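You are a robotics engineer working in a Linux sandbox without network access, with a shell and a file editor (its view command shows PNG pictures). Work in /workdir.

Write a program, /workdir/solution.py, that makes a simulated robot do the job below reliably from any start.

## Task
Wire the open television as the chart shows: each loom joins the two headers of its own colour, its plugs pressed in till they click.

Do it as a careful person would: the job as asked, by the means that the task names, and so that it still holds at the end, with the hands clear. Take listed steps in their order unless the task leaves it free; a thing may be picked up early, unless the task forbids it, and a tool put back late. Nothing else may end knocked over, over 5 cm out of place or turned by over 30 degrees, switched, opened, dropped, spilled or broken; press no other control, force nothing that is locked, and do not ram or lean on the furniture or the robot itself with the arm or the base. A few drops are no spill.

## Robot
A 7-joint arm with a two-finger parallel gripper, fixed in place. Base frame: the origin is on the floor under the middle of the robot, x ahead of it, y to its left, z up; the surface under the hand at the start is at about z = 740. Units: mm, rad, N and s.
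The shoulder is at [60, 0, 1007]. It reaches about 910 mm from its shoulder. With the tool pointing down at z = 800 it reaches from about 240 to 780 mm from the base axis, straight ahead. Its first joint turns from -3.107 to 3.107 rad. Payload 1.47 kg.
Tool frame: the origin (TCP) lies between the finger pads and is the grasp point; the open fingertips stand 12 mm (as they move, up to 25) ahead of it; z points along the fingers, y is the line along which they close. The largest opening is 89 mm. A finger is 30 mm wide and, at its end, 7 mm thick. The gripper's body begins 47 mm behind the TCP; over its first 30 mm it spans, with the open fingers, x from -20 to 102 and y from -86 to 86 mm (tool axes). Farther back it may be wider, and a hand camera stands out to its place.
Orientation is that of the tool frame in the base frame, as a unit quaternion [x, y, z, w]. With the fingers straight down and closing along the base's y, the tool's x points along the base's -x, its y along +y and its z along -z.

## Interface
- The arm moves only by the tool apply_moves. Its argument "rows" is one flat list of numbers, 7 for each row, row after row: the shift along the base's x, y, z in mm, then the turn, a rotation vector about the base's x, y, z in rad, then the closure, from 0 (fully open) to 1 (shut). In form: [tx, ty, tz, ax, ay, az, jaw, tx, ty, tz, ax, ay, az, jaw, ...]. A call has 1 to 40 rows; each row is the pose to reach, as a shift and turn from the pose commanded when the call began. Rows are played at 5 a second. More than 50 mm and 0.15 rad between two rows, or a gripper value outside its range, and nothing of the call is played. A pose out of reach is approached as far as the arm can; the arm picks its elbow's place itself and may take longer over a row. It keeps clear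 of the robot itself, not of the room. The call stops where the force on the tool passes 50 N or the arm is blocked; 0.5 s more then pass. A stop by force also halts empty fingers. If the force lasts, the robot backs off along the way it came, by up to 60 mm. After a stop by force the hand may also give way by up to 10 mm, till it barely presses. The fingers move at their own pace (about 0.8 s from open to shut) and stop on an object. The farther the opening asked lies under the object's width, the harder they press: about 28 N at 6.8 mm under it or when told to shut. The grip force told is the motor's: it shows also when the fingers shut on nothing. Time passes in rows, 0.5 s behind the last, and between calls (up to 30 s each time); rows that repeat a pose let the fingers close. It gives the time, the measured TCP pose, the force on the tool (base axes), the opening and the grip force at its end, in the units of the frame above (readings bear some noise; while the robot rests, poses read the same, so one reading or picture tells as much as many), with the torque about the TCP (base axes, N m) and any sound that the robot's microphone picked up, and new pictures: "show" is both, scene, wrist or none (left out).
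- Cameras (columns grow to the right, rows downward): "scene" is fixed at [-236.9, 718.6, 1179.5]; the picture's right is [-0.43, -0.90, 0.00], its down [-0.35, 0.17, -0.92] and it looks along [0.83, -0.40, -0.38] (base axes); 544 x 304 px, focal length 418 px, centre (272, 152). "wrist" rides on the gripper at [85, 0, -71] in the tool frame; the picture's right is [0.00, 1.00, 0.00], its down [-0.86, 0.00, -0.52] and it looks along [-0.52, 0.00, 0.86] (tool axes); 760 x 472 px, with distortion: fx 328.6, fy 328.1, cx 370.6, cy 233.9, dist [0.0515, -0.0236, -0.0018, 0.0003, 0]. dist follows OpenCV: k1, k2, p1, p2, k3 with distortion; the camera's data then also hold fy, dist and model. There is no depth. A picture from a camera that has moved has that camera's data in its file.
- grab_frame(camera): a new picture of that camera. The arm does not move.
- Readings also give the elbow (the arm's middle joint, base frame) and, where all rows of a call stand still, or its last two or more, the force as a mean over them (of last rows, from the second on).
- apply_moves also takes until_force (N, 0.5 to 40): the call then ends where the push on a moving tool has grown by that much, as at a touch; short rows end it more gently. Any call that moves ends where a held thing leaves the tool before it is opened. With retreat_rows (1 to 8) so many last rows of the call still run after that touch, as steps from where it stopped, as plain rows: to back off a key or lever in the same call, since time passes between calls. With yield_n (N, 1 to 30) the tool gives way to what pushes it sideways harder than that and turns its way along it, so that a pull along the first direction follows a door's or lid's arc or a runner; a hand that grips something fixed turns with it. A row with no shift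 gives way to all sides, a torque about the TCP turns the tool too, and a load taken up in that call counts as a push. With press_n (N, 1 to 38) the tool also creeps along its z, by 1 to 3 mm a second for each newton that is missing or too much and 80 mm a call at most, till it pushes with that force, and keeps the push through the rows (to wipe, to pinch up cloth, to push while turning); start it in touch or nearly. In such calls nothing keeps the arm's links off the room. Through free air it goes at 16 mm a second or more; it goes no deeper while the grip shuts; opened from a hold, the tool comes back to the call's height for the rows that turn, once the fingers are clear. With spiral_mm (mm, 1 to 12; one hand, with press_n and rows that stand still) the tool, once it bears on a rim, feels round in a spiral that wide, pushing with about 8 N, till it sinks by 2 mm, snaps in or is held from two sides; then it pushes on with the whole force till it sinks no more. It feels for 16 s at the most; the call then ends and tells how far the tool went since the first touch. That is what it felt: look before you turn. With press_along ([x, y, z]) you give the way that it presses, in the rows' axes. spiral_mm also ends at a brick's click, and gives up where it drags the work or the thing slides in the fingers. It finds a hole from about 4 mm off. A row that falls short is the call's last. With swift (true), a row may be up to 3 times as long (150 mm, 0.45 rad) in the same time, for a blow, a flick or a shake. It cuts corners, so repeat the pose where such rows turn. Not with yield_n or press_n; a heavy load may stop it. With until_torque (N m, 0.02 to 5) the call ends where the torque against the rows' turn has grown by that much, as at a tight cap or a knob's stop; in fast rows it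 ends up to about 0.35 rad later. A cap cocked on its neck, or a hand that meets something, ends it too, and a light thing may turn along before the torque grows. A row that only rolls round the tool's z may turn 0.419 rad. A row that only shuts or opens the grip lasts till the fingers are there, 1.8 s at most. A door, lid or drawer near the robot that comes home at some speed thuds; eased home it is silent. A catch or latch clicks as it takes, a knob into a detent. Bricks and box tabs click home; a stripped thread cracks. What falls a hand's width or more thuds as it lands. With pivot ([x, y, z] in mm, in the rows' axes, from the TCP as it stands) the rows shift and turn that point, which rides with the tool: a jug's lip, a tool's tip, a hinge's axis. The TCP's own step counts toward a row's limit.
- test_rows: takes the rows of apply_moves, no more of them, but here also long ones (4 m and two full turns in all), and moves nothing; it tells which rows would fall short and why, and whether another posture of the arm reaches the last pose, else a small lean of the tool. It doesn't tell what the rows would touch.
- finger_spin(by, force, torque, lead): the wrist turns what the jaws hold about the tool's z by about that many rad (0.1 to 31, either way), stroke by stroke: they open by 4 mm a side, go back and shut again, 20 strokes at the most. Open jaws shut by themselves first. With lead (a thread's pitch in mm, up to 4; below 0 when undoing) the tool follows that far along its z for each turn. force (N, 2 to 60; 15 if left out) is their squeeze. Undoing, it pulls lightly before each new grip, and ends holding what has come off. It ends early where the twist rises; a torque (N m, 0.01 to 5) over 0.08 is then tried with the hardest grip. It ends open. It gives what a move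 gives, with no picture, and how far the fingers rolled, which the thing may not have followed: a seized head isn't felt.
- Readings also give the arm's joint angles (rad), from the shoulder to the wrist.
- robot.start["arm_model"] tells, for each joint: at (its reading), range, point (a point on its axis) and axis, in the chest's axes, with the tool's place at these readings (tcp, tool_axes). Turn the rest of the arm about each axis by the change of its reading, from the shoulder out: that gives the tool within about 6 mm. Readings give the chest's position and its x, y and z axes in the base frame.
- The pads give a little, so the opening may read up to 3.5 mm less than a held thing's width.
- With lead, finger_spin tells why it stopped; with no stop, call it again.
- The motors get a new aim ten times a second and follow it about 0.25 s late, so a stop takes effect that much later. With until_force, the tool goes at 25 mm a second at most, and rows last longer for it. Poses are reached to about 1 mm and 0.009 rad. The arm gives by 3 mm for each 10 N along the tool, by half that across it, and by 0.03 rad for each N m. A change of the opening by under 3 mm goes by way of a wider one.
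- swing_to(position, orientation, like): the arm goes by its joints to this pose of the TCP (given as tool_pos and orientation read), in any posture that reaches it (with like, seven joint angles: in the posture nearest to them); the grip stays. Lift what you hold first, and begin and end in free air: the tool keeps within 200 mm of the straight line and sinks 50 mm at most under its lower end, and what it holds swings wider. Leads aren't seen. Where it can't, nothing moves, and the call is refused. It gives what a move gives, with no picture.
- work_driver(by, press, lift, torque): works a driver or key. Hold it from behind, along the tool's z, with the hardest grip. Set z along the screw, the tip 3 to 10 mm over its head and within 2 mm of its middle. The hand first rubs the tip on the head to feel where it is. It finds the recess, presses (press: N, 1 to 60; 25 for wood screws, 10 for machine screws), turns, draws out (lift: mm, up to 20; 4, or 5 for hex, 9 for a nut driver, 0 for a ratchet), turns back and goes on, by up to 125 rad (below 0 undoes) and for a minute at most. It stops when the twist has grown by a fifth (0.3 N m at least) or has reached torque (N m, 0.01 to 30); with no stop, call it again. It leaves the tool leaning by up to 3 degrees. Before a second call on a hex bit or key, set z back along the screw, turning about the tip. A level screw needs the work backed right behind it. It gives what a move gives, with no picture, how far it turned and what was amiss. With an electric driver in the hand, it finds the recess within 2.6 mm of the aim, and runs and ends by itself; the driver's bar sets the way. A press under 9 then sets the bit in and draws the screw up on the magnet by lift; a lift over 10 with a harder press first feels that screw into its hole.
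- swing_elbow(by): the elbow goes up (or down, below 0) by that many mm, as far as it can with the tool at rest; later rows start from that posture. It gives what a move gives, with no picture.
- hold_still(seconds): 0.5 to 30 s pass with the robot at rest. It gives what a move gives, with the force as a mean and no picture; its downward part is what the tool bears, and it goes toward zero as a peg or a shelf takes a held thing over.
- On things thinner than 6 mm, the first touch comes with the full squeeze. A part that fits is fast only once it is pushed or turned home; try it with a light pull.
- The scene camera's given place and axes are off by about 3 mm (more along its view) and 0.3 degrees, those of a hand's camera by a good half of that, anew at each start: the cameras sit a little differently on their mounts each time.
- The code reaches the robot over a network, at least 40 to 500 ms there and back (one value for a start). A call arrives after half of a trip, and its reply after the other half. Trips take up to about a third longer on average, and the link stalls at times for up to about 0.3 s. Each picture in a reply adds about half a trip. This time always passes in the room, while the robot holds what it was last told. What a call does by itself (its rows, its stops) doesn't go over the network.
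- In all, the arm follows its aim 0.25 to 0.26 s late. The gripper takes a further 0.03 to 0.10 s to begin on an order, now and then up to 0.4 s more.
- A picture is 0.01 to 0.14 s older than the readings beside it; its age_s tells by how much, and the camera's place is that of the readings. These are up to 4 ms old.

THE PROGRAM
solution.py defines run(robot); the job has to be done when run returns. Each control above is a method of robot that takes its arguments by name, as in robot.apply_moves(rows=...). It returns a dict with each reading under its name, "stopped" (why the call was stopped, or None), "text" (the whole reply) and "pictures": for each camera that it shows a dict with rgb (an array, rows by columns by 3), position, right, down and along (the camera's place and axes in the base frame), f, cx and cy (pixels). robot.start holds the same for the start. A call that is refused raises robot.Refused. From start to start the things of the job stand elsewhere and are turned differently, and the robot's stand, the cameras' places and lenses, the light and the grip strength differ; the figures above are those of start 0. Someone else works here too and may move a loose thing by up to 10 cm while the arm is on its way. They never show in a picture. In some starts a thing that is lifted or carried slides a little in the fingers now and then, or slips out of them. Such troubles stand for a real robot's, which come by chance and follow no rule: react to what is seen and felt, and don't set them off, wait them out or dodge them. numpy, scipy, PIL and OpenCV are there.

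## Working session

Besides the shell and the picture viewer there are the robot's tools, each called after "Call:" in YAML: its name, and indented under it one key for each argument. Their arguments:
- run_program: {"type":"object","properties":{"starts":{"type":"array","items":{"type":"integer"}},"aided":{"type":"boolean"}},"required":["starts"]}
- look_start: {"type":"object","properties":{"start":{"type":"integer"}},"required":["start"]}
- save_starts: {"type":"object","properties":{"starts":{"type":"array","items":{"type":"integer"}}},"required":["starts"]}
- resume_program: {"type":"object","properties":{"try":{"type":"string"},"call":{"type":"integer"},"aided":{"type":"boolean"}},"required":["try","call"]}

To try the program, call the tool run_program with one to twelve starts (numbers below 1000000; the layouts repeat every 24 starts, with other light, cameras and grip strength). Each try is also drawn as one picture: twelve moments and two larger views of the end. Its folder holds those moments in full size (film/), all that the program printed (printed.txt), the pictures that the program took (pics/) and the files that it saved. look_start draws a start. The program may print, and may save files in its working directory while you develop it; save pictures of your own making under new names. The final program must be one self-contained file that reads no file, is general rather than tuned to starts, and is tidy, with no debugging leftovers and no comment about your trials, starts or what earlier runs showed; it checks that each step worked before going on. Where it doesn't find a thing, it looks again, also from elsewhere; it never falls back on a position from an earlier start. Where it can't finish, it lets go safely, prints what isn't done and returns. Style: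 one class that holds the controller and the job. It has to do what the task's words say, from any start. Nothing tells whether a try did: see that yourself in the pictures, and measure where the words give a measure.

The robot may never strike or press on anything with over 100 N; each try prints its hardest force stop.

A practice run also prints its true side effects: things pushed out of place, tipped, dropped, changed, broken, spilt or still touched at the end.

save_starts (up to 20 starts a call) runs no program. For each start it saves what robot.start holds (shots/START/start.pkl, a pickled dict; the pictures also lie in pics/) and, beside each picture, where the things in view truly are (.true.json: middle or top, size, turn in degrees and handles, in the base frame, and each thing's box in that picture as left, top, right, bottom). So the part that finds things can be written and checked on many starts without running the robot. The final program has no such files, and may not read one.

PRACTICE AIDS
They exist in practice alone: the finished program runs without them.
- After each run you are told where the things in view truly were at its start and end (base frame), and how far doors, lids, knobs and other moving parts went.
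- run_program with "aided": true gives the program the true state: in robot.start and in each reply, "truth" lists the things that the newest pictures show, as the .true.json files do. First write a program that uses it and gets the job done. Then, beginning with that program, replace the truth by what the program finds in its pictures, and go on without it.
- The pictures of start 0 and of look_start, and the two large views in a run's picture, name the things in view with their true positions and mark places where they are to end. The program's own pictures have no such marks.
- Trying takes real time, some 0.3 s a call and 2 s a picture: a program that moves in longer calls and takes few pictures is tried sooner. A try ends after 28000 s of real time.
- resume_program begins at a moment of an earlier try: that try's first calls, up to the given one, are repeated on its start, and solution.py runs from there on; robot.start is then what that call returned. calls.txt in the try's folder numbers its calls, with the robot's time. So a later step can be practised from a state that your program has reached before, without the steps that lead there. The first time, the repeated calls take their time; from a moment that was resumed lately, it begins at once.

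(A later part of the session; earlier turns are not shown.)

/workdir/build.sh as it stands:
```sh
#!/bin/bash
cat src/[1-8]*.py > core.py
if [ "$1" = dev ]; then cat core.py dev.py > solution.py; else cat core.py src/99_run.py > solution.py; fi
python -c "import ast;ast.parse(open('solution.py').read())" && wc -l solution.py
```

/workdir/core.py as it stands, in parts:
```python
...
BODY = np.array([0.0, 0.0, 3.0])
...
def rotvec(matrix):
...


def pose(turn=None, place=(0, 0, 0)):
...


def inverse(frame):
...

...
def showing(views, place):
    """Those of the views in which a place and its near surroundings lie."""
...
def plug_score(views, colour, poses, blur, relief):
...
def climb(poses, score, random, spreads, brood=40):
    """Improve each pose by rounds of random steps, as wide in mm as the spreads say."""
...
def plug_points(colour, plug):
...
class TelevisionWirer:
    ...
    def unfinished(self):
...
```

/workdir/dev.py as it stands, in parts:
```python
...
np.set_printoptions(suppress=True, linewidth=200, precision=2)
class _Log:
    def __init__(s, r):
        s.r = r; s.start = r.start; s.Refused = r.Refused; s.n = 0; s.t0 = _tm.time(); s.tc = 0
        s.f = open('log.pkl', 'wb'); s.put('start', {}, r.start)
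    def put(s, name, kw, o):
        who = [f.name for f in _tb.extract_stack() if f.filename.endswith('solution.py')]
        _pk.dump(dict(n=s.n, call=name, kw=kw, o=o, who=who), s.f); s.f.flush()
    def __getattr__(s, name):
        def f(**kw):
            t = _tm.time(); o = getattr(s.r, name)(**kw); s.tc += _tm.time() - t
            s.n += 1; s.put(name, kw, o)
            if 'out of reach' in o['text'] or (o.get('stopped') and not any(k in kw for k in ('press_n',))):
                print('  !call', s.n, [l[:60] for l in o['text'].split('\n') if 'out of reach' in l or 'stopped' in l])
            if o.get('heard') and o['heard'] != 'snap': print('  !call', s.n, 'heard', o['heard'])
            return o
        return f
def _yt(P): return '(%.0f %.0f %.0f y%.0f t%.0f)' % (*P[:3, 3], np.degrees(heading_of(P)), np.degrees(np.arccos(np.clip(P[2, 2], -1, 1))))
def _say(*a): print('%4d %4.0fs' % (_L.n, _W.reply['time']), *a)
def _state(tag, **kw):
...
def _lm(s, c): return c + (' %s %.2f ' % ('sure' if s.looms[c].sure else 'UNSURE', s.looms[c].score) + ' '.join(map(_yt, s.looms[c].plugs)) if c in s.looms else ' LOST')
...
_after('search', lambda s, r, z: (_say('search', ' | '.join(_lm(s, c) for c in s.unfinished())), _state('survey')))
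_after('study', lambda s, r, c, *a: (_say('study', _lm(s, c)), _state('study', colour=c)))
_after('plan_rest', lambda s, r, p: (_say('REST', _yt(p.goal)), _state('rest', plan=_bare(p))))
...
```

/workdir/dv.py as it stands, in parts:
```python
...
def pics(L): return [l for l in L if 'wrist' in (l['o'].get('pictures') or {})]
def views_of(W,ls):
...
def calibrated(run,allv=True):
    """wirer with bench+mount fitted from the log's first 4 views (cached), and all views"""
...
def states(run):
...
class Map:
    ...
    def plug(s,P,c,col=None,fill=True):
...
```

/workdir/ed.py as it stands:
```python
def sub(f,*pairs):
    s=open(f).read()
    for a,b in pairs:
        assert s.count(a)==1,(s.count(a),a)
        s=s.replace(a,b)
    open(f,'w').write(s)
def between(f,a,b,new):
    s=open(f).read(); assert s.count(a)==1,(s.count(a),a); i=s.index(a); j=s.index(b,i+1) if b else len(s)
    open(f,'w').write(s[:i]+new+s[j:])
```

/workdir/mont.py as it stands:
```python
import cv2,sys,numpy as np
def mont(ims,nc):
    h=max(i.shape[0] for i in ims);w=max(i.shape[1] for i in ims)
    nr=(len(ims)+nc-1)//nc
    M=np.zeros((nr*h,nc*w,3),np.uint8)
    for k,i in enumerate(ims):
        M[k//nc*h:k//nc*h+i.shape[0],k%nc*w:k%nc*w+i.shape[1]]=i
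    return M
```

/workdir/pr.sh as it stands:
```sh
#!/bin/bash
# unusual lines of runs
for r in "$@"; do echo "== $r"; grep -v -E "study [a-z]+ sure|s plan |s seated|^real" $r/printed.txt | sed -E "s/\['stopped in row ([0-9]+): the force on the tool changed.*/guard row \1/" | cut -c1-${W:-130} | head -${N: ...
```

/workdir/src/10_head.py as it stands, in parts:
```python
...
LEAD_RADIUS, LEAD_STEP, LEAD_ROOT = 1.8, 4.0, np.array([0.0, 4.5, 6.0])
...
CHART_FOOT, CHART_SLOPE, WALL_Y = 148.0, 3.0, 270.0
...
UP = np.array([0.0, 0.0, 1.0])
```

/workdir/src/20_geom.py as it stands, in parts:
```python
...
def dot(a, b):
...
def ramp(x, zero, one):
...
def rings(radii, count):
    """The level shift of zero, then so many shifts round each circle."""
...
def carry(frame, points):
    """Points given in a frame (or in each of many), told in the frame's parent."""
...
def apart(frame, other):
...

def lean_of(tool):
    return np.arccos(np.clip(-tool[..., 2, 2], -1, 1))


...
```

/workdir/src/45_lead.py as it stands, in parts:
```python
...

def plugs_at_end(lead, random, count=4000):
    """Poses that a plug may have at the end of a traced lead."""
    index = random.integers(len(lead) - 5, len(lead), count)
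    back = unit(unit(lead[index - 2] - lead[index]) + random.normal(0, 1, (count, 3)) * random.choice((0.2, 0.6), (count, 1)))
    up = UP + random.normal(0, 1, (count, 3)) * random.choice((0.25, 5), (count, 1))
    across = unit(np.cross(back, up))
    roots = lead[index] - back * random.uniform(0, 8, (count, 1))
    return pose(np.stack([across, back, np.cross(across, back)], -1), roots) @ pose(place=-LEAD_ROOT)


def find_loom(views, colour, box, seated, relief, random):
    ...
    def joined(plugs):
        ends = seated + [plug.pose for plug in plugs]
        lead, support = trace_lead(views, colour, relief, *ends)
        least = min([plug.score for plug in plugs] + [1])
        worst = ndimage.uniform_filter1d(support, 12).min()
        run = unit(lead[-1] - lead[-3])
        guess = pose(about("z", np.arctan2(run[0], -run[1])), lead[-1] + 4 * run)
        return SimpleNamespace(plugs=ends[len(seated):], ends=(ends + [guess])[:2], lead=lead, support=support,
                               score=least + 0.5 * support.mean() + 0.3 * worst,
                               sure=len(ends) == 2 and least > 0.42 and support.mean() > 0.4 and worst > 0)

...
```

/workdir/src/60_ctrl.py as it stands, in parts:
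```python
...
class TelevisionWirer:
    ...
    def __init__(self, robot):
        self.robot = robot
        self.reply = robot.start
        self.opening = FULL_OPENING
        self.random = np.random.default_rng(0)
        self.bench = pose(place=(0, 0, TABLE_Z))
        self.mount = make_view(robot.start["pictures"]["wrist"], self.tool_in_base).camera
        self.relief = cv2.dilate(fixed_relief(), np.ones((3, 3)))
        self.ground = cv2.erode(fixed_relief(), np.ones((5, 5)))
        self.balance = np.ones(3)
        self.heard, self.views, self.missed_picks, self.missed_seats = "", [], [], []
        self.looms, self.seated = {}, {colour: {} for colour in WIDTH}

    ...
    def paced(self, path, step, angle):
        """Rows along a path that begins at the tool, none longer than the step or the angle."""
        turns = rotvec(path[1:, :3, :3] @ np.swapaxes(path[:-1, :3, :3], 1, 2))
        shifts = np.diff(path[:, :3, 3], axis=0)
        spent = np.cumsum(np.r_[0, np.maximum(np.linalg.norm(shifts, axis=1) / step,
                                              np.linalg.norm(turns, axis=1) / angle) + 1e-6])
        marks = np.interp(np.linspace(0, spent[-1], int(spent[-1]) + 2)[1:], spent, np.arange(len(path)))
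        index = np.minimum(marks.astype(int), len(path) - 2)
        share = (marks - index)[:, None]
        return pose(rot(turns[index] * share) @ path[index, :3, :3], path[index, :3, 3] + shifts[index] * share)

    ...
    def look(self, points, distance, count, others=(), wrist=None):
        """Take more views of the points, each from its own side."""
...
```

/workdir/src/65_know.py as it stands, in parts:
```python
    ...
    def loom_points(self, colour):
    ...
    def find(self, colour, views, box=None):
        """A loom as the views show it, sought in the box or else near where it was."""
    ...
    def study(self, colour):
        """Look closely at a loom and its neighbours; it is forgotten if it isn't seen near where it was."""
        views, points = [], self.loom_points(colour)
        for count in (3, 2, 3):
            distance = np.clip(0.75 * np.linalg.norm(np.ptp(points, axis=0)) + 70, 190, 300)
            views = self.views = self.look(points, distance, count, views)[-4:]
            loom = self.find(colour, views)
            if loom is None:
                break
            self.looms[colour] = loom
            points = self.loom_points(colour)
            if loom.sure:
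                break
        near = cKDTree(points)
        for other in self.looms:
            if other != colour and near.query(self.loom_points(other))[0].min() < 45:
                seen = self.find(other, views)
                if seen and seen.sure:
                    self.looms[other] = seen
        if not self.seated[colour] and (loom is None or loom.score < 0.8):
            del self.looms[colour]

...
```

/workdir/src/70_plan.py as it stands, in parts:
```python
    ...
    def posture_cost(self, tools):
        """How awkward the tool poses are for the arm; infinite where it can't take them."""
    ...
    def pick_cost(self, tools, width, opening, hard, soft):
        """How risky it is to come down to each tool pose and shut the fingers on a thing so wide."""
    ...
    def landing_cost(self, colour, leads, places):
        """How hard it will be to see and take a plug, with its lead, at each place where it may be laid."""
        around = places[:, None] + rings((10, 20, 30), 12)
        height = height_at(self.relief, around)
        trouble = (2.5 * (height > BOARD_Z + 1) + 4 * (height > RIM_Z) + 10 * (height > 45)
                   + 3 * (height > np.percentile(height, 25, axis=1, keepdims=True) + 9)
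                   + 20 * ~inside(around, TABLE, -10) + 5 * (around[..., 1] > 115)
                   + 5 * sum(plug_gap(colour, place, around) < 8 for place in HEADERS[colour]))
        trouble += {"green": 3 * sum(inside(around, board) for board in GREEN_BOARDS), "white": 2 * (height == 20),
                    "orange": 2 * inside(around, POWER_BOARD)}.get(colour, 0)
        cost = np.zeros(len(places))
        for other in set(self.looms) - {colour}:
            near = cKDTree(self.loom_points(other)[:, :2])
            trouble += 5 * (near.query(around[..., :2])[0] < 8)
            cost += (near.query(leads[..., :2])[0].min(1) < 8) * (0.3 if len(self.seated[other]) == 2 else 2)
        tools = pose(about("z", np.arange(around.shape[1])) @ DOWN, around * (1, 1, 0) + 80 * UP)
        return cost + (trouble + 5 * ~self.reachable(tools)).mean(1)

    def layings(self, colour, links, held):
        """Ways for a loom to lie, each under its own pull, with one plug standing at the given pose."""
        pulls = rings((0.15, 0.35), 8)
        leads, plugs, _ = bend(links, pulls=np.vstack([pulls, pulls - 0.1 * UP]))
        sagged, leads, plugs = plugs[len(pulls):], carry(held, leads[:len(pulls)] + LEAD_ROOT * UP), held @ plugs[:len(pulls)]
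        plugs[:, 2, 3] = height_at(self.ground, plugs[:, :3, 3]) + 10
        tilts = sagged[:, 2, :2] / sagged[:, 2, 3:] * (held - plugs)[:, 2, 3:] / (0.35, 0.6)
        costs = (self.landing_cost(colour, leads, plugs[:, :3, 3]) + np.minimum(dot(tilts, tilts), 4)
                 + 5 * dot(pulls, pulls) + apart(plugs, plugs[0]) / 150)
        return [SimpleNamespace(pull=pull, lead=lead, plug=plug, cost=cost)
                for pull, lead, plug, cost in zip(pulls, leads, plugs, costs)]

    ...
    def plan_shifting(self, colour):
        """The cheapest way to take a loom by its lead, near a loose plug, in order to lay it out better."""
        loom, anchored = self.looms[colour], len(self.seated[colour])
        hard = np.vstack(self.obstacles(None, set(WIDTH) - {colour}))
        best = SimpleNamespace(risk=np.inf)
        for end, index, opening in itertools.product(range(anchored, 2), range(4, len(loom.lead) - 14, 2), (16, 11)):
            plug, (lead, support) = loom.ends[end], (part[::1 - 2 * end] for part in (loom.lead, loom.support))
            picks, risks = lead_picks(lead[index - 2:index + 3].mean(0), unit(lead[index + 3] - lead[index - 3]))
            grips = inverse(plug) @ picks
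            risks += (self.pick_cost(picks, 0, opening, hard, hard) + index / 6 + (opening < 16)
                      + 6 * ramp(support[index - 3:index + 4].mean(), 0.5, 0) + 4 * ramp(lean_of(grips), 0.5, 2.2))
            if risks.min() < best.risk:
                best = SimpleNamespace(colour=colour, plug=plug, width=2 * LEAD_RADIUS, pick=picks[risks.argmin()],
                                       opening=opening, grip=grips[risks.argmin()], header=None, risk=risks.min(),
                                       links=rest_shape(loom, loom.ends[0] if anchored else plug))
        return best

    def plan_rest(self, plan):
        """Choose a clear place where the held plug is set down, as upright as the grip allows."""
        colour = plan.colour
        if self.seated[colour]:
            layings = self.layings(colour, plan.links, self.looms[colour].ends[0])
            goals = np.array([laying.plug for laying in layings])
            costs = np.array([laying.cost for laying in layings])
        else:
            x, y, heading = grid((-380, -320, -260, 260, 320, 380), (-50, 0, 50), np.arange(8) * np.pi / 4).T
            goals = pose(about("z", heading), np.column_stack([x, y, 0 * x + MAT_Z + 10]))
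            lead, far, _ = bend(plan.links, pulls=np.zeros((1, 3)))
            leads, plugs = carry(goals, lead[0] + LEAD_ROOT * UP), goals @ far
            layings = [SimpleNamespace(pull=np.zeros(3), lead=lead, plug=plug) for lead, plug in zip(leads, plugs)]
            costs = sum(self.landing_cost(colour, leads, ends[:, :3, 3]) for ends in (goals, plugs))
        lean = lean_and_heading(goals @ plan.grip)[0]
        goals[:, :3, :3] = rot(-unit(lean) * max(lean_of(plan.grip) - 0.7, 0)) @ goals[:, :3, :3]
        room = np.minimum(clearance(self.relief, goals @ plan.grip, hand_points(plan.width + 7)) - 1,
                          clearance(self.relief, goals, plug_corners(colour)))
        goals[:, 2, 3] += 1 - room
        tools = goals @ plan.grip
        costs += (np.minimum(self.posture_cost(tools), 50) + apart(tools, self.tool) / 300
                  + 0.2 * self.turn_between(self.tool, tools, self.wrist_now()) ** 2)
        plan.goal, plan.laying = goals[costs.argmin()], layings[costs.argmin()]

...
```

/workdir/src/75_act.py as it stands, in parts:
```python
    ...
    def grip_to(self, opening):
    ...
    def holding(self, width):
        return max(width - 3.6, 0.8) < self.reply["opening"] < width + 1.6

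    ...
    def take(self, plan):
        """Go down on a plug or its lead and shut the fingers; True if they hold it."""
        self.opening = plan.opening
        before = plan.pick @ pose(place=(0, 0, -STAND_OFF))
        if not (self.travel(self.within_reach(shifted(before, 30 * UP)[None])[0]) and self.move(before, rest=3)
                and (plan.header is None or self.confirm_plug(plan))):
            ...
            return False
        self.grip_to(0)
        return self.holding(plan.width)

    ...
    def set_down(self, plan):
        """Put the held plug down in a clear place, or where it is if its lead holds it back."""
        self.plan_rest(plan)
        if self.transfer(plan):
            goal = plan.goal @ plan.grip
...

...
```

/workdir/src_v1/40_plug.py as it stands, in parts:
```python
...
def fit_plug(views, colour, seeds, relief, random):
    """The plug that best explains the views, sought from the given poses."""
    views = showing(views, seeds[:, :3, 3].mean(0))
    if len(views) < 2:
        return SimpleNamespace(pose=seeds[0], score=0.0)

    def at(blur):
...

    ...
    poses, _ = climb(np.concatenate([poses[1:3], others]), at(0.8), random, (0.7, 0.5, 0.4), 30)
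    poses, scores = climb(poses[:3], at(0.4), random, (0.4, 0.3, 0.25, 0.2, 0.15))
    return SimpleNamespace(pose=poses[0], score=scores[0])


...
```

```bash
cd /workdir && cat rg.py dv.py at.py; grep -n -B3 -A8 "PRESS FAILED" runs/015_start41/printed.txt | cut -c1-200
```

```text
# replay studies: rg.py [-c colour] run ...
from dv import *
from core import *
a=sys.argv[1:]; col=None
if a[0]=='-c': col=a[1].split(','); a=a[2:]
for run in a:
    run,*mx=run.split(':'); W,L,_=calibrated(run,False); S=states(run); out=[]
    for p,st in zip(S,S[1:]):
        if st['tag']!='study' or (col and st['colour'] not in col) or (mx and st['n']>int(mx[0])): continue
        c=st['colour']; ls=[l for l in pics(L) if p['n']<l['n']<=st['n'] and 'study' in l['who']]
        W.seated=st['seated']; W.looms=dict(st['looms']); old=st['looms'].get(c)
        if old is None or not old.sure:
            W.looms[c]=p['looms'][c]
            if p['tag'] in('plan','rest'): W.looms[c]=SimpleNamespace(lead=p['plan'].laying.lead if hasattr(p['plan'],'laying') else p['looms'][c].lead,ends=[])
        V=[]
        for k in (3,5,8):
            if k>len(ls) and V: break
            V+=views_of(W,ls[len(V):k]); lo=W.find(c,V[-4:])
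            if lo and lo.sure: break
        d=max([min(apart(q,o) for o in old.ends) for q in lo.plugs]+[0]) if lo and old and old.sure else -1
        s='%d%s %d/%d %s%.2f'%(st['n'],c[0],len(V),len(ls),'' if lo and lo.sure else 'UNSURE ',lo.score if lo else 0)+(' D%.0f'%d if d>2 else '')
        if len(V)>3 or len(ls)>3 or d>2 or not (lo and lo.sure): out.append(s)
    print(run,' | '.join(out),flush=True)
import pickle,numpy as np,cv2,sys,time,glob,os
from mont import mont
np.set_printoptions(suppress=True,linewidth=200,precision=2)
def logs(run):
    f=open(f'runs/{run}/log.pkl','rb'); L=[]
    while 1:
        try: L.append(pickle.load(f))
        except Exception: return L
        if 'orientation' not in L[-1]['o']: L[-1]['o']={**L[-2]['o'],**L[-1]['o']}
def bgr(a): return np.ascontiguousarray(np.clip(a,0,255).astype(np.uint8)[:,:,::-1])
def save(ims,nc,f='v/a.png',s=1):
    m=mont(ims,nc)
    cv2.imwrite(f,m if s==1 else cv2.resize(m,None,fx=s,fy=s,interpolation=cv2.INTER_AREA))
class Fake:
    class Refused(Exception): pass
    def __init__(s,start): s.start=start
def wirer(L):
    import core
    return core.TelevisionWirer(Fake(L[0]['o']))
def pics(L): return [l for l in L if 'wrist' in (l['o'].get('pictures') or {})]
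def views_of(W,ls):
    out=[]
    for l in ls:
        W.reply=l['o']; v=W.view(); v.n=l['n']; v.truth=l['o'].get('truth'); out.append(v)
    return out
def calibrated(run,allv=True):
    """wirer with bench+mount fitted from the log's first 4 views (cached), and all views"""
    import core
    L=logs(run); W=wirer(L); f=f'runs/{run}/cal.pkl'
    if os.path.exists(f): W.bench,W.mount=pickle.load(open(f,'rb'))
    else:
        floor = core.pose(place=(0, 0, 740))
        vs=[core.make_view(p,floor) for p in L[0]['o']['pictures'].values()]
        W.bench=floor@core.find_set(vs,(200,0),700,6,np.radians(np.arange(0,360,5)))[1]
        assert W.fit_set(views_of(W,pics(L)[1:5])); pickle.dump((W.bench,W.mount),open(f,'wb'))
    W.balance=core.MAT_COLOUR/core.mat_colour(views_of(W,pics(L)[1:5]))
    return W,L,(views_of(W,pics(L)[1:]) if allv else None)
def ortho(V,c,hx,hy,step,tick=20,fn=np.nanmedian):
    import core,warnings
    g=core.level_patch(c,hx,hy,step);M=0;N=0
    for v in V:
        px=core.project(v,g); w=core.sample(v.seen,px)>.9
        M=M+w[...,None]*core.sample(v.rgb,px); N=N+w[...,None]
    im=bgr((M/np.maximum(N,1))[::-1])
    if tick:
        xs=[x for x in range(-700//tick*tick,700,tick) if abs(x-c[0])<=hx]; ys=[y for y in range(-400//tick*tick,400,tick) if abs(y-c[1])<=hy]
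        U=lambda x:int((x-c[0]+hx)/step); Wv=lambda y:int((c[1]+hy-y)/step)
        for x in xs:
            cv2.putText(im,str(x),(U(x)-12,12),0,.35,(255,255,255))
            for y in ys: cv2.circle(im,(U(x),Wv(y)),1,(255,0,255),-1)
        for y in ys: cv2.putText(im,str(y),(0,Wv(y)+4),0,.35,(255,255,255))
    return im
def true_plugs(W,L):
    import core
    out={}
    for l in L:
        for t in l['o'].get('truth') or []:
            if t['name'].endswith('plug'):
                P=core.inverse(W.bench)@core.pose(core.about('z',np.radians(t['yaw'])),t['centre'])
                o=out.setdefault(t['name'].split()[0],[])
                o[:]=[q for q in o if np.linalg.norm(q[0][:3,3]-P[:3,3])>6]+[(P,t['tilt'])]
    return out
def draw_plug(v,colour,P,size=150,half=22,col=(255,0,255),extra=(),gain=1):
    import core
    c=core.project(v,P[:3,3]); d=core.dot(P[:3,3]-v.camera[:3,3],v.camera[:3,2]); s=size/(2*half*v.lens[0,0]/max(d,30))
    M=np.array([[s,0,size/2-s*c[0]],[0,s,size/2-s*c[1]]])
    im=cv2.warpAffine(bgr(v.rgb*gain),M,(size,size),flags=cv2.INTER_CUBIC)
    for Q,cl in [(P,col)]+list(extra):
        if cl is None: continue
        cam=core.carry(core.inverse(Q),v.camera[:3,3])
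        for i,(m,h) in enumerate(core.plug_boxes(colour)):
            for ax in range(3):
                for b,cc in ((1,-1),(-1,1),(1,1)) if i<2 else ((0,0),):
                    if i==2 and ax!=1: continue
                    e=m+h*np.sign(cam)*np.roll(np.array([[-1,b,cc],[1,b,cc]]),ax,1)
                    p=np.clip((core.project(v,core.carry(Q,e))*s+M[:,2])*16,-1e6,1e6).astype(int)
                    cv2.line(im,tuple(map(int,p[0])),tuple(map(int,p[1])),cl if i==0 else (255,255,0),1,cv2.LINE_AA,4)
    return im
def label(im,t,y=12): cv2.putText(im,t,(2,y),0,.4,(0,0,0),3); cv2.putText(im,t,(2,y),0,.4,(255,255,255),1); return im
def yaw_tilt(P): return np.degrees([np.arctan2(P[1,0],P[0,0]),np.arccos(np.clip(P[2,2],-1,1))])
def draw_lead(im,v,P,col=(255,0,255),sup=None):
    import core
    for i,p in enumerate(core.project(v,P)):
        if abs(p).max()<3000: cv2.circle(im,(int(p[0]*16),int(p[1]*16)),16,col if sup is None or sup[i]>.25 else (0,0,0),-1,cv2.LINE_AA,4)
def states(run):
    f=open(f'runs/{run}/state.pkl','rb'); L=[]
    while 1:
        try: L.append(pickle.load(f))
        except Exception: return L
CB=dict(yellow=(0,220,220),blue=(255,90,0),white=(255,255,255),orange=(0,130,255),green=(0,230,0),red=(0,0,255))
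class Map:
    def __init__(s,box=(-260,260,-210,160),k=.72):
        import core
        s.b=box;s.k=k; g=core.level_patch((np.mean(box[:2]),np.mean(box[2:]),0),np.ptp(box[:2])/2,np.ptp(box[2:])/2,1/k)
        if not hasattr(Map,'R'): Map.R=core.fixed_relief()
        h=core.height_at(Map.R,g)[::-1]; s.im=cv2.cvtColor(np.clip(h*2.6+15,0,140).astype(np.uint8),cv2.COLOR_GRAY2BGR)
        for c in core.HEADERS:
            for x,y in core.HEADERS[c]: cv2.rectangle(s.im,s.p((x-core.WIDTH[c]/2,y-5)),s.p((x+core.WIDTH[c]/2,y+5)),tuple(.6*v for v in CB[c]),1)
    def p(s,q): return int((q[0]-s.b[0])*s.k),int((s.b[3]-q[1])*s.k)
    def line(s,P,c,t=1): cv2.polylines(s.im,[np.array([s.p(q) for q in P])],False,CB.get(c,c),t,cv2.LINE_AA)
    def plug(s,P,c,col=None,fill=True):
        import core
        q=cv2.convexHull(np.array([s.p(q) for q in core.carry(P,core.plug_corners(c))]))
        cv2.fillConvexPoly(s.im,q,col or CB[c]) if fill else cv2.polylines(s.im,[q],True,col or CB[c])
    def state(s,st):
        for c,l in st['looms'].items():
            s.line(l.lead,c,2)
            for P in l.plugs+list(st['seated'][c].values()): s.plug(P,c)
# at.py run:n ... -> crops of the last 4 pictures up to call n (+4) round the planned plug, with planned fingertips
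from dv import *
from core import *
ims=[]
for a in sys.argv[1:]:
    run,n=a.split(':'); n=int(n); W,L,_=calibrated(run,False)
    st=[s for s in states(run) if s['tag']=='plan' and s['n']<=n][-1]; p=st['plan']
    for v in views_of(W,[l for l in pics(L) if l["n"]<=st["n"]+3][-3:]):
        S=260; half=float(os.environ.get("H",45)); im=draw_plug(v,p.colour,p.plug,S,half)
        c=project(v,p.plug[:3,3]); s=S/(2*half*v.lens[0,0]/dot(p.plug[:3,3]-v.camera[:3,3],v.camera[:3,2]))
        px=lambda P:np.clip((project(v,P)-c)*s+S/2,-9999,9999).astype(np.int32)
        if np.isfinite(p.risk):
          for sd in (1,-1): cv2.polylines(im,[px(carry(p.pick,[(x,sd*(p.opening/2+y),TIP) for x,y in ((-15,0),(15,0),(15,7),(-15,7))]))],True,(0,255,255))
        for lo in st['looms'].values():
            for q in px(lo.lead): cv2.circle(im,tuple(map(int,q)),1,(255,0,255),-1)
        ims.append(label(im,'%s %d'%(run,v.n)))
save(ims,6)
12-  68  198s study green sure 1.31 (83 -83 37 y-117 t20)
13-  68  198s plan (83 -83 37 y-117 t20) -> (-78 -92 37 y180 t0) cost 8.0 risk 3.4 pitch -15 shift 0 depth 3.0 open 7 lean 11 q7 -1.6>0.0 
14-  79  242s SWEEP 1 [12.  0.]
15:  83  265s PRESS FAILED [ 1.5 -1.8 38.2]
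16-  83  265s REST (86 -102 44 y-107 t0)
17-  90  286s study green sure 1.37 (31 -140 19 y-77 t119)
18-  90  286s SHIFT green (31 -140 19 y-77 t119) risk 5.5 at 29 lean 14
19-  95  296s REST (39 -134 17 y-97 t77)
20-  96  300s TRANSFER FAILED 0.8 None
21- 101  311s study green sure 1.42 (24 -156 15 y-86 t58)
22- 101  311s SHIFT green (24 -156 15 y-86 t58) risk 5.5 at 26 lean 19
23- 106  320s REST (21 -138 18 y-96 t0)
```

```bash
cd /workdir && cat > /tmp/fl.py <<'E'
from dv import *
from core import *
for run in sys.argv[1:]:
    W,L,_=calibrated(run,False); out=[]
    for st in states(run):
        if st['tag']!='plan' or st['plan'].header is None: continue
        p=st['plan']; ls=[l for l in pics(L) if l['n']<=st['n']][-3:]+[l for l in pics(L) if st['n']<l['n']<=st['n']+4 and 'confirm_plug' in l['who']]
        if len(ls)<4: continue
        V=views_of(W,ls); V=showing(V[:3],p.plug[:3,3])+V[3:]
        body=pose(place=BODY); flips=body@pose(Rotation.create_group('O').as_matrix())@inverse(body)
        r=[]
        for vs in (V[:-1],V):
            f=lambda P:plug_score(vs,p.colour,P,0.5,W.ground)
            P=climb(p.plug@flips,f,W.random,())[0][:6]
            P=np.concatenate([P,p.plug[None]])
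            P,s=climb(P,f,W.random,(0.7,0.5,0.4,0.3,0.2))
            ang=np.linalg.norm(rotvec(P[:,:3,:3]@p.plug[:3,:3].T),axis=1)
            r.append((s[ang<0.7].max(),s[ang>=0.7].max()))
        out.append('%d%s %.2f/%+.2f/%+.2f'%(st['n'],p.colour[0],r[0][0],r[0][0]-r[0][1],r[1][0]-r[1][1]))
    print(run,' | '.join(out),flush=True)
E
python /tmp/fl.py 015_start41 015_start29 & python /tmp/fl.py 015_start24 015_start32; wait; H=25 python at.py 015_start41:68
```

```text
015_start24 15w 0.89/+0.09/+0.07 | 33w 0.89/+0.09/+0.06 | 51g 0.98/+0.14/+0.12 | 68g 1.03/+0.14/+0.12 | 87r 1.04/+0.15/+0.15 | 105r 1.02/+0.14/+0.11 | 128y 1.04/+0.12/+0.07 | 145y 0.94/+0.11/+0.11 | 163b 0.99/+0.12/+0.11 | 180b 0.91/+0.09/+0.08 | 198o 0.86/+0.09/+0.06 | 263o 0.94/+0.01/+0.06
015_start41 15r 0.95/+0.13/+0.15 | 32r 0.93/+0.06/+0.04 | 50g 0.98/+0.11/+0.12 | 68g 0.70/-0.00/-0.02 | 115g 0.87/+0.08/+0.07 | 133o 0.96/+0.11/+0.06 | 150o 1.01/+0.08/+0.13 | 174b 1.06/+0.12/+0.11 | 191b 1.05/+0.10/+0.08 | 211w 0.96/+0.12/+0.12 | 245w 0.82/+0.04/+0.03 | 265y 1.16/+0.11/+0.08 | 295y 1.16/+0.18/+0.16
015_start32 14y 1.08/+0.16/+0.16 | 32y 0.95/+0.15/+0.12 | 51r 1.05/+0.17/+0.12 | 69r 0.89/+0.14/+0.10 | 87b 0.98/+0.12/+0.10 | 104b 0.98/+0.11/+0.08 | 122w 1.02/+0.11/+0.11 | 162w 0.89/+0.10/+0.10 | 180g 0.96/+0.15/+0.10 | 210g 0.94/+0.08/+0.10 | 230o 1.02/+0.09/+0.11 | 248o 0.85/+0.09/+0.08
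015_start29 13r 0.96/+0.10/+0.09 | 39r 1.04/+0.10/+0.09 | 57r 0.99/+0.08/+0.10 | 81o 1.00/+0.10/+0.08 | 120o 0.95/+0.10/+0.11 | 143o 0.95/+0.09/+0.07 | 154o 0.93/+0.10/+0.08 | 173y 1.01/+0.14/+0.10 | 190y 1.05/+0.13/+0.11 | 209g 0.97/+0.10/+0.13 | 227g 0.85/+0.14/+0.12 | 250g 0.91/+0.15/+0.13 | 269b 0.95/+0.12/+0.11 | 286b 0.94/+0.12/+0.10 | 304w 0.99/+0.09/+0.10
```

View /workdir/v/a.png

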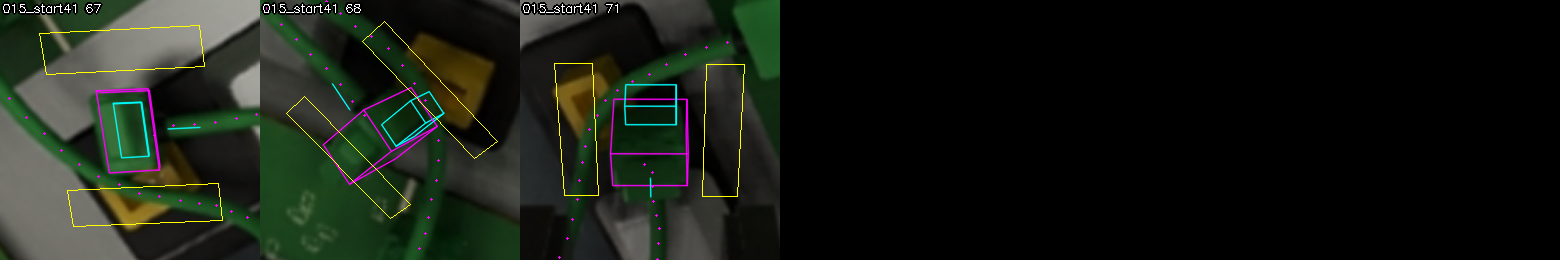

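```bash
cd /workdir && cat > /tmp/e.py <<'E'
from ed import *
sub('src/20_geom.py',('''def lean_of(tool):''','''def askew(frame, other):
    return np.linalg.norm(rotvec(frame[..., :3, :3] @ np.swapaxes(other[..., :3, :3], -1, -2)), axis=-1)


def lean_of(tool):'''))
sub('src/40_plug.py',('''    """The plug that best explains the views, sought from the given poses."""''','''    """The plug that best explains the views, sought from the given poses, and its lead over one turned over."""'''),
('pose=seeds[0], score=0.0)','pose=seeds[0], score=0.0, margin=0.0)'),
('''    poses, scores = climb(poses[:3], at(0.4), random, (0.4, 0.3, 0.25, 0.2, 0.15))
    return SimpleNamespace(pose=poses[0], score=scores[0])''','''    rivals = poses[askew(poses, poses[0]) > 0.7][:2]
    poses, scores = climb(np.concatenate([poses[:2], rivals]), at(0.4), random, (0.5, 0.4, 0.3, 0.25, 0.2, 0.15))
    return SimpleNamespace(pose=poses[0], score=scores[0],
                           margin=scores[0] - scores[askew(poses, poses[0]) > 0.7].max(initial=0))'''),
('and its lead over one turned over','and by how much it beats one turned over'))
sub('src/45_lead.py',('''                               score=least + 0.5''','''                               unclear=[plug.pose for plug in plugs if plug.margin < 0.035],
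                               score=least + 0.5'''))
sub('src/60_ctrl.py',('''        turns = rotvec(path[1:, :3, :3] @ np.swapaxes(path[:-1, :3, :3], 1, 2))
        shifts''','''        turns = rotvec(path[1:, :3, :3] @ np.swapaxes(path[:-1, :3, :3], 1, 2))
        shifts'''),
('''        self.heard, self.views, self.missed_picks, self.missed_seats = "", [], [], []''','''        self.heard, self.views = "", []
        self.missed_picks, self.missed_seats, self.bad_places = [], [], []'''))
between('src/65_know.py','        views, points = [], self.loom_points(colour)','        near = cKDTree(points)','''        views, points = [], self.loom_points(colour)
        for count in (3, 2, 3)[:2 + (colour in self.unfinished())]:
            distance = np.clip(0.75 * np.linalg.norm(np.ptp(points, axis=0)) + 70, 160 if views else 190, 300)
            views = self.views = self.look(points, distance, count, views)[-5:]
            loom = self.find(colour, views)
            if loom is None or loom.sure and (len(views) > 3 or not loom.unclear):
                break
            if loom.sure:
                points = np.vstack([plug_points(colour, plug) for plug in loom.unclear])
            else:
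                points = np.vstack([self.loom_points(colour), loom.lead[well_seen(loom.support)]]
                                   + [plug_points(colour, plug) for plug in loom.plugs])
        self.looms[colour] = loom or self.looms[colour]
''')
sub('src/65_know.py',('near = cKDTree(points)','near = cKDTree(self.loom_points(colour))'))
sub('src/45_lead.py',('''def plugs_at_end(''','''def well_seen(support):
    """Which points of a traced lead can be trusted."""
    return ndimage.uniform_filter1d(support, 7) > 0.3


def plugs_at_end('''))
sub('src/70_plan.py',('''        cost = np.zeros(len(places))
''','''        trouble += 4 * (np.linalg.norm((around[:, :, None] - leads[:, None, :-11])[..., :2], axis=3).min(2) < 8)
        cost = (3 * ramp(leads[..., 1].max(1), CHART_FOOT - 10, CHART_FOOT + 30)
                + 1.5 * sum(np.linalg.norm((places - bad)[:, :2], axis=1) < 25 for bad in self.bad_places))
'''),
('rings((0.15, 0.35), 8)','rings((0.15, 0.35, 0.6), 8)'),
('+ 5 * dot(pulls, pulls) +','+ 4 * dot(pulls, pulls) +'),
('''        sagged, leads, plugs = plugs[len(pulls):], carry(held, leads[:len(pulls)] + LEAD_ROOT * UP), held @ plugs[:len(pulls)]
''','''        leads = carry(held, leads[:len(pulls)] + LEAD_ROOT * UP)
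        plugs, sagged = held @ plugs[:len(pulls)], plugs[len(pulls):]
'''),
('''            risks += (self.pick_cost(picks, 0, opening, hard, hard) + index / 6 + (opening < 16)
''','''            soft = np.vstack([hard, lead[:index - 4], lead[index + 5:]])
            risks += (self.pick_cost(picks, 2 * LEAD_RADIUS, opening, hard, soft) + index / 4 + (opening < 16)
'''),
('if risks.min() < best.risk:','if risks.min() < best.risk and well_seen(support)[index]:'),
('''        costs += (np.minimum(self.posture_cost(tools), 50) + apart(tools, self.tool) / 300
''','''        costs += (np.minimum(self.posture_cost(tools), 50) + apart(tools, self.tool) / 300 + ramp(room, -8, -48) * 8
'''))
sub('src/75_act.py',('max(width - 3.6, 0.8) <','width - 3.7 <'),
('''        self.grip_to(0)
        return self.holding(plan.width)''','''        self.grip_to(0)
        return self.holding(plan.width) and self.reply["opening"] > 0.6'''),
('''        self.plan_rest(plan)
''','''        self.bad_places.append(plan.plug[:3, 3])
        self.plan_rest(plan)
'''))
E
python /tmp/e.py && ./build.sh dev && (python rg.py 015_start41 015_start29:320 & python rg.py 015_start24 015_start32; wait); cat /tmp/g.py
```

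```text
1509 solution.py
015_start24 125r 8/8 UNSURE 1.24 | 220o 3/8 1.43 | 235o 3/8 1.05 | 251o 3/8 1.13 | 263o 3/5 1.26 D2
015_start41 68g 3/3 1.33 D6 | 90g 3/3 1.47 D5 | 171o 3/5 1.58 | 233w 3/8 1.64
015_start32 152w 3/3 1.49 D32
015_start29 77r 3/8 1.57
from dv import *
from core import *
ims=[]
for run in ('014_start0','014_start5','014_start8','014_start17'):
    S=states(run); W=wirer([pickle.load(open(f'runs/{run}/log.pkl','rb'))]); W.bench=S[0]['bench']
    looms={}
    for st in S:
        for c,l in st['looms'].items():
            if c not in looms and len(l.plugs)==2: l.ends=list(l.plugs); looms[c]=l
    W.looms=looms; m=Map((-330,330,-210,190),1.1); txt=[]
    while set(W.unfinished())&set(looms):
        t=time.time(); c=W.next_loom([c for c in W.unfinished() if c in looms]); p=W.plan_seating(c); t=time.time()-t
        t1=time.time(); q=W.plan_shifting(c); t1=time.time()-t1; np.isfinite(q.risk) and W.plan_rest(q)
        if not np.isfinite(p.cost): print(run,c,'inf',q.risk); del looms[c]; continue
        l=looms[c]; l.lead=p.laying.lead; l.ends=[p.goal,p.laying.plug]; l.plugs=l.ends[1:]; W.seated[c][p.header]=p.goal; l.support=np.ones(len(l.lead))
        m.plug(p.laying.plug,c,fill=False)
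        p2=W.plan_seating(c); q2=W.plan_shifting(c); np.isfinite(q2.risk) and W.plan_rest(q2)
        print(run,c,'cost %.1f risk %.1f lay %.1f pull %.2f | cost %.1f risk %.1f | shift %.1f %.1f | t %.1f %.1f'%(p.cost,p.risk,p.laying.cost,np.linalg.norm(p.laying.pull),p2.cost,p2.risk,q.risk,q2.risk,t,t1),W.side_approach(p2,[]))
        l.lead=p2.laying.lead; l.ends[1]=p2.goal; l.plugs=[]; W.seated[c][p2.header]=p2.goal; txt.append(c)
    m.state(dict(looms=looms,seated=W.seated)); ims.append(label(m.im,' '.join(txt)))
save(ims,2)
```

```bash
cd /workdir && python - <<'E'
from ed import *
sub('dev.py',("class _Log:","def _pr(*a):\n    with open('say.txt', 'a') as f: print(*a, file=f)\nclass _Log:"),
("                print('  !call', s.n, [","                _pr('  !call', s.n, ["),("print('  !call', s.n, 'heard'","_pr('  !call', s.n, 'heard'"),("def _say(*a): print(","def _say(*a): _pr("),
("_say('study', _lm(s, c))","_say('study' + '+' * (len(s.views) > 3), _lm(s, c))"))
E
sed -i 's#\$r/printed.txt#$r/say.txt#' pr.sh; for r in runs/015_*; do cp $r/printed.txt $r/say.txt; done; ./build.sh dev; timeout 500 python /tmp/g.py 2>&1 | head -8
```

```text
1511 solution.py
014_start0 white cost 3.9 risk 0.2 lay 2.3 pull 0.35 | cost 2.6 risk 1.5 | shift 4.7 2.0 | t 6.4 0.3 [0. 0. 0.]
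014_start0 green cost 3.5 risk 0.1 lay 0.1 pull 0.00 | cost 5.1 risk 1.3 | shift 3.8 1.4 | t 3.7 0.4 [0. 0. 0.]
014_start0 red cost 3.7 risk 0.6 lay 1.5 pull 0.35 | cost 1.3 risk 0.3 | shift 9.3 2.5 | t 2.9 0.3 [0. 0. 0.]
014_start0 yellow cost 3.0 risk 1.1 lay 1.4 pull 0.00 | cost 0.8 risk 0.4 | shift 2.6 4.5 | t 3.2 0.4 [0. 0. 0.]
014_start0 blue cost 3.5 risk 0.1 lay 2.3 pull 0.15 | cost 5.0 risk 3.8 | shift 1.9 6.5 | t 2.1 0.2 [0. 0. 0.]
014_start0 orange cost 7.2 risk 2.2 lay 3.1 pull 0.35 | cost 3.8 risk 1.4 | shift 4.6 2.0 | t 1.9 0.4 [0. 0. 0.]
014_start5 red cost 1.8 risk 0.2 lay 0.5 pull 0.15 | cost 1.1 risk 0.0 | shift 1.3 1.5 | t 4.4 0.2 [0. 0. 0.]
014_start5 yellow cost 5.8 risk 0.4 lay 0.4 pull 0.15 | cost 8.2 risk 3.5 | shift 2.6 3.0 | t 4.0 0.3 [0. 0. 0.]
```

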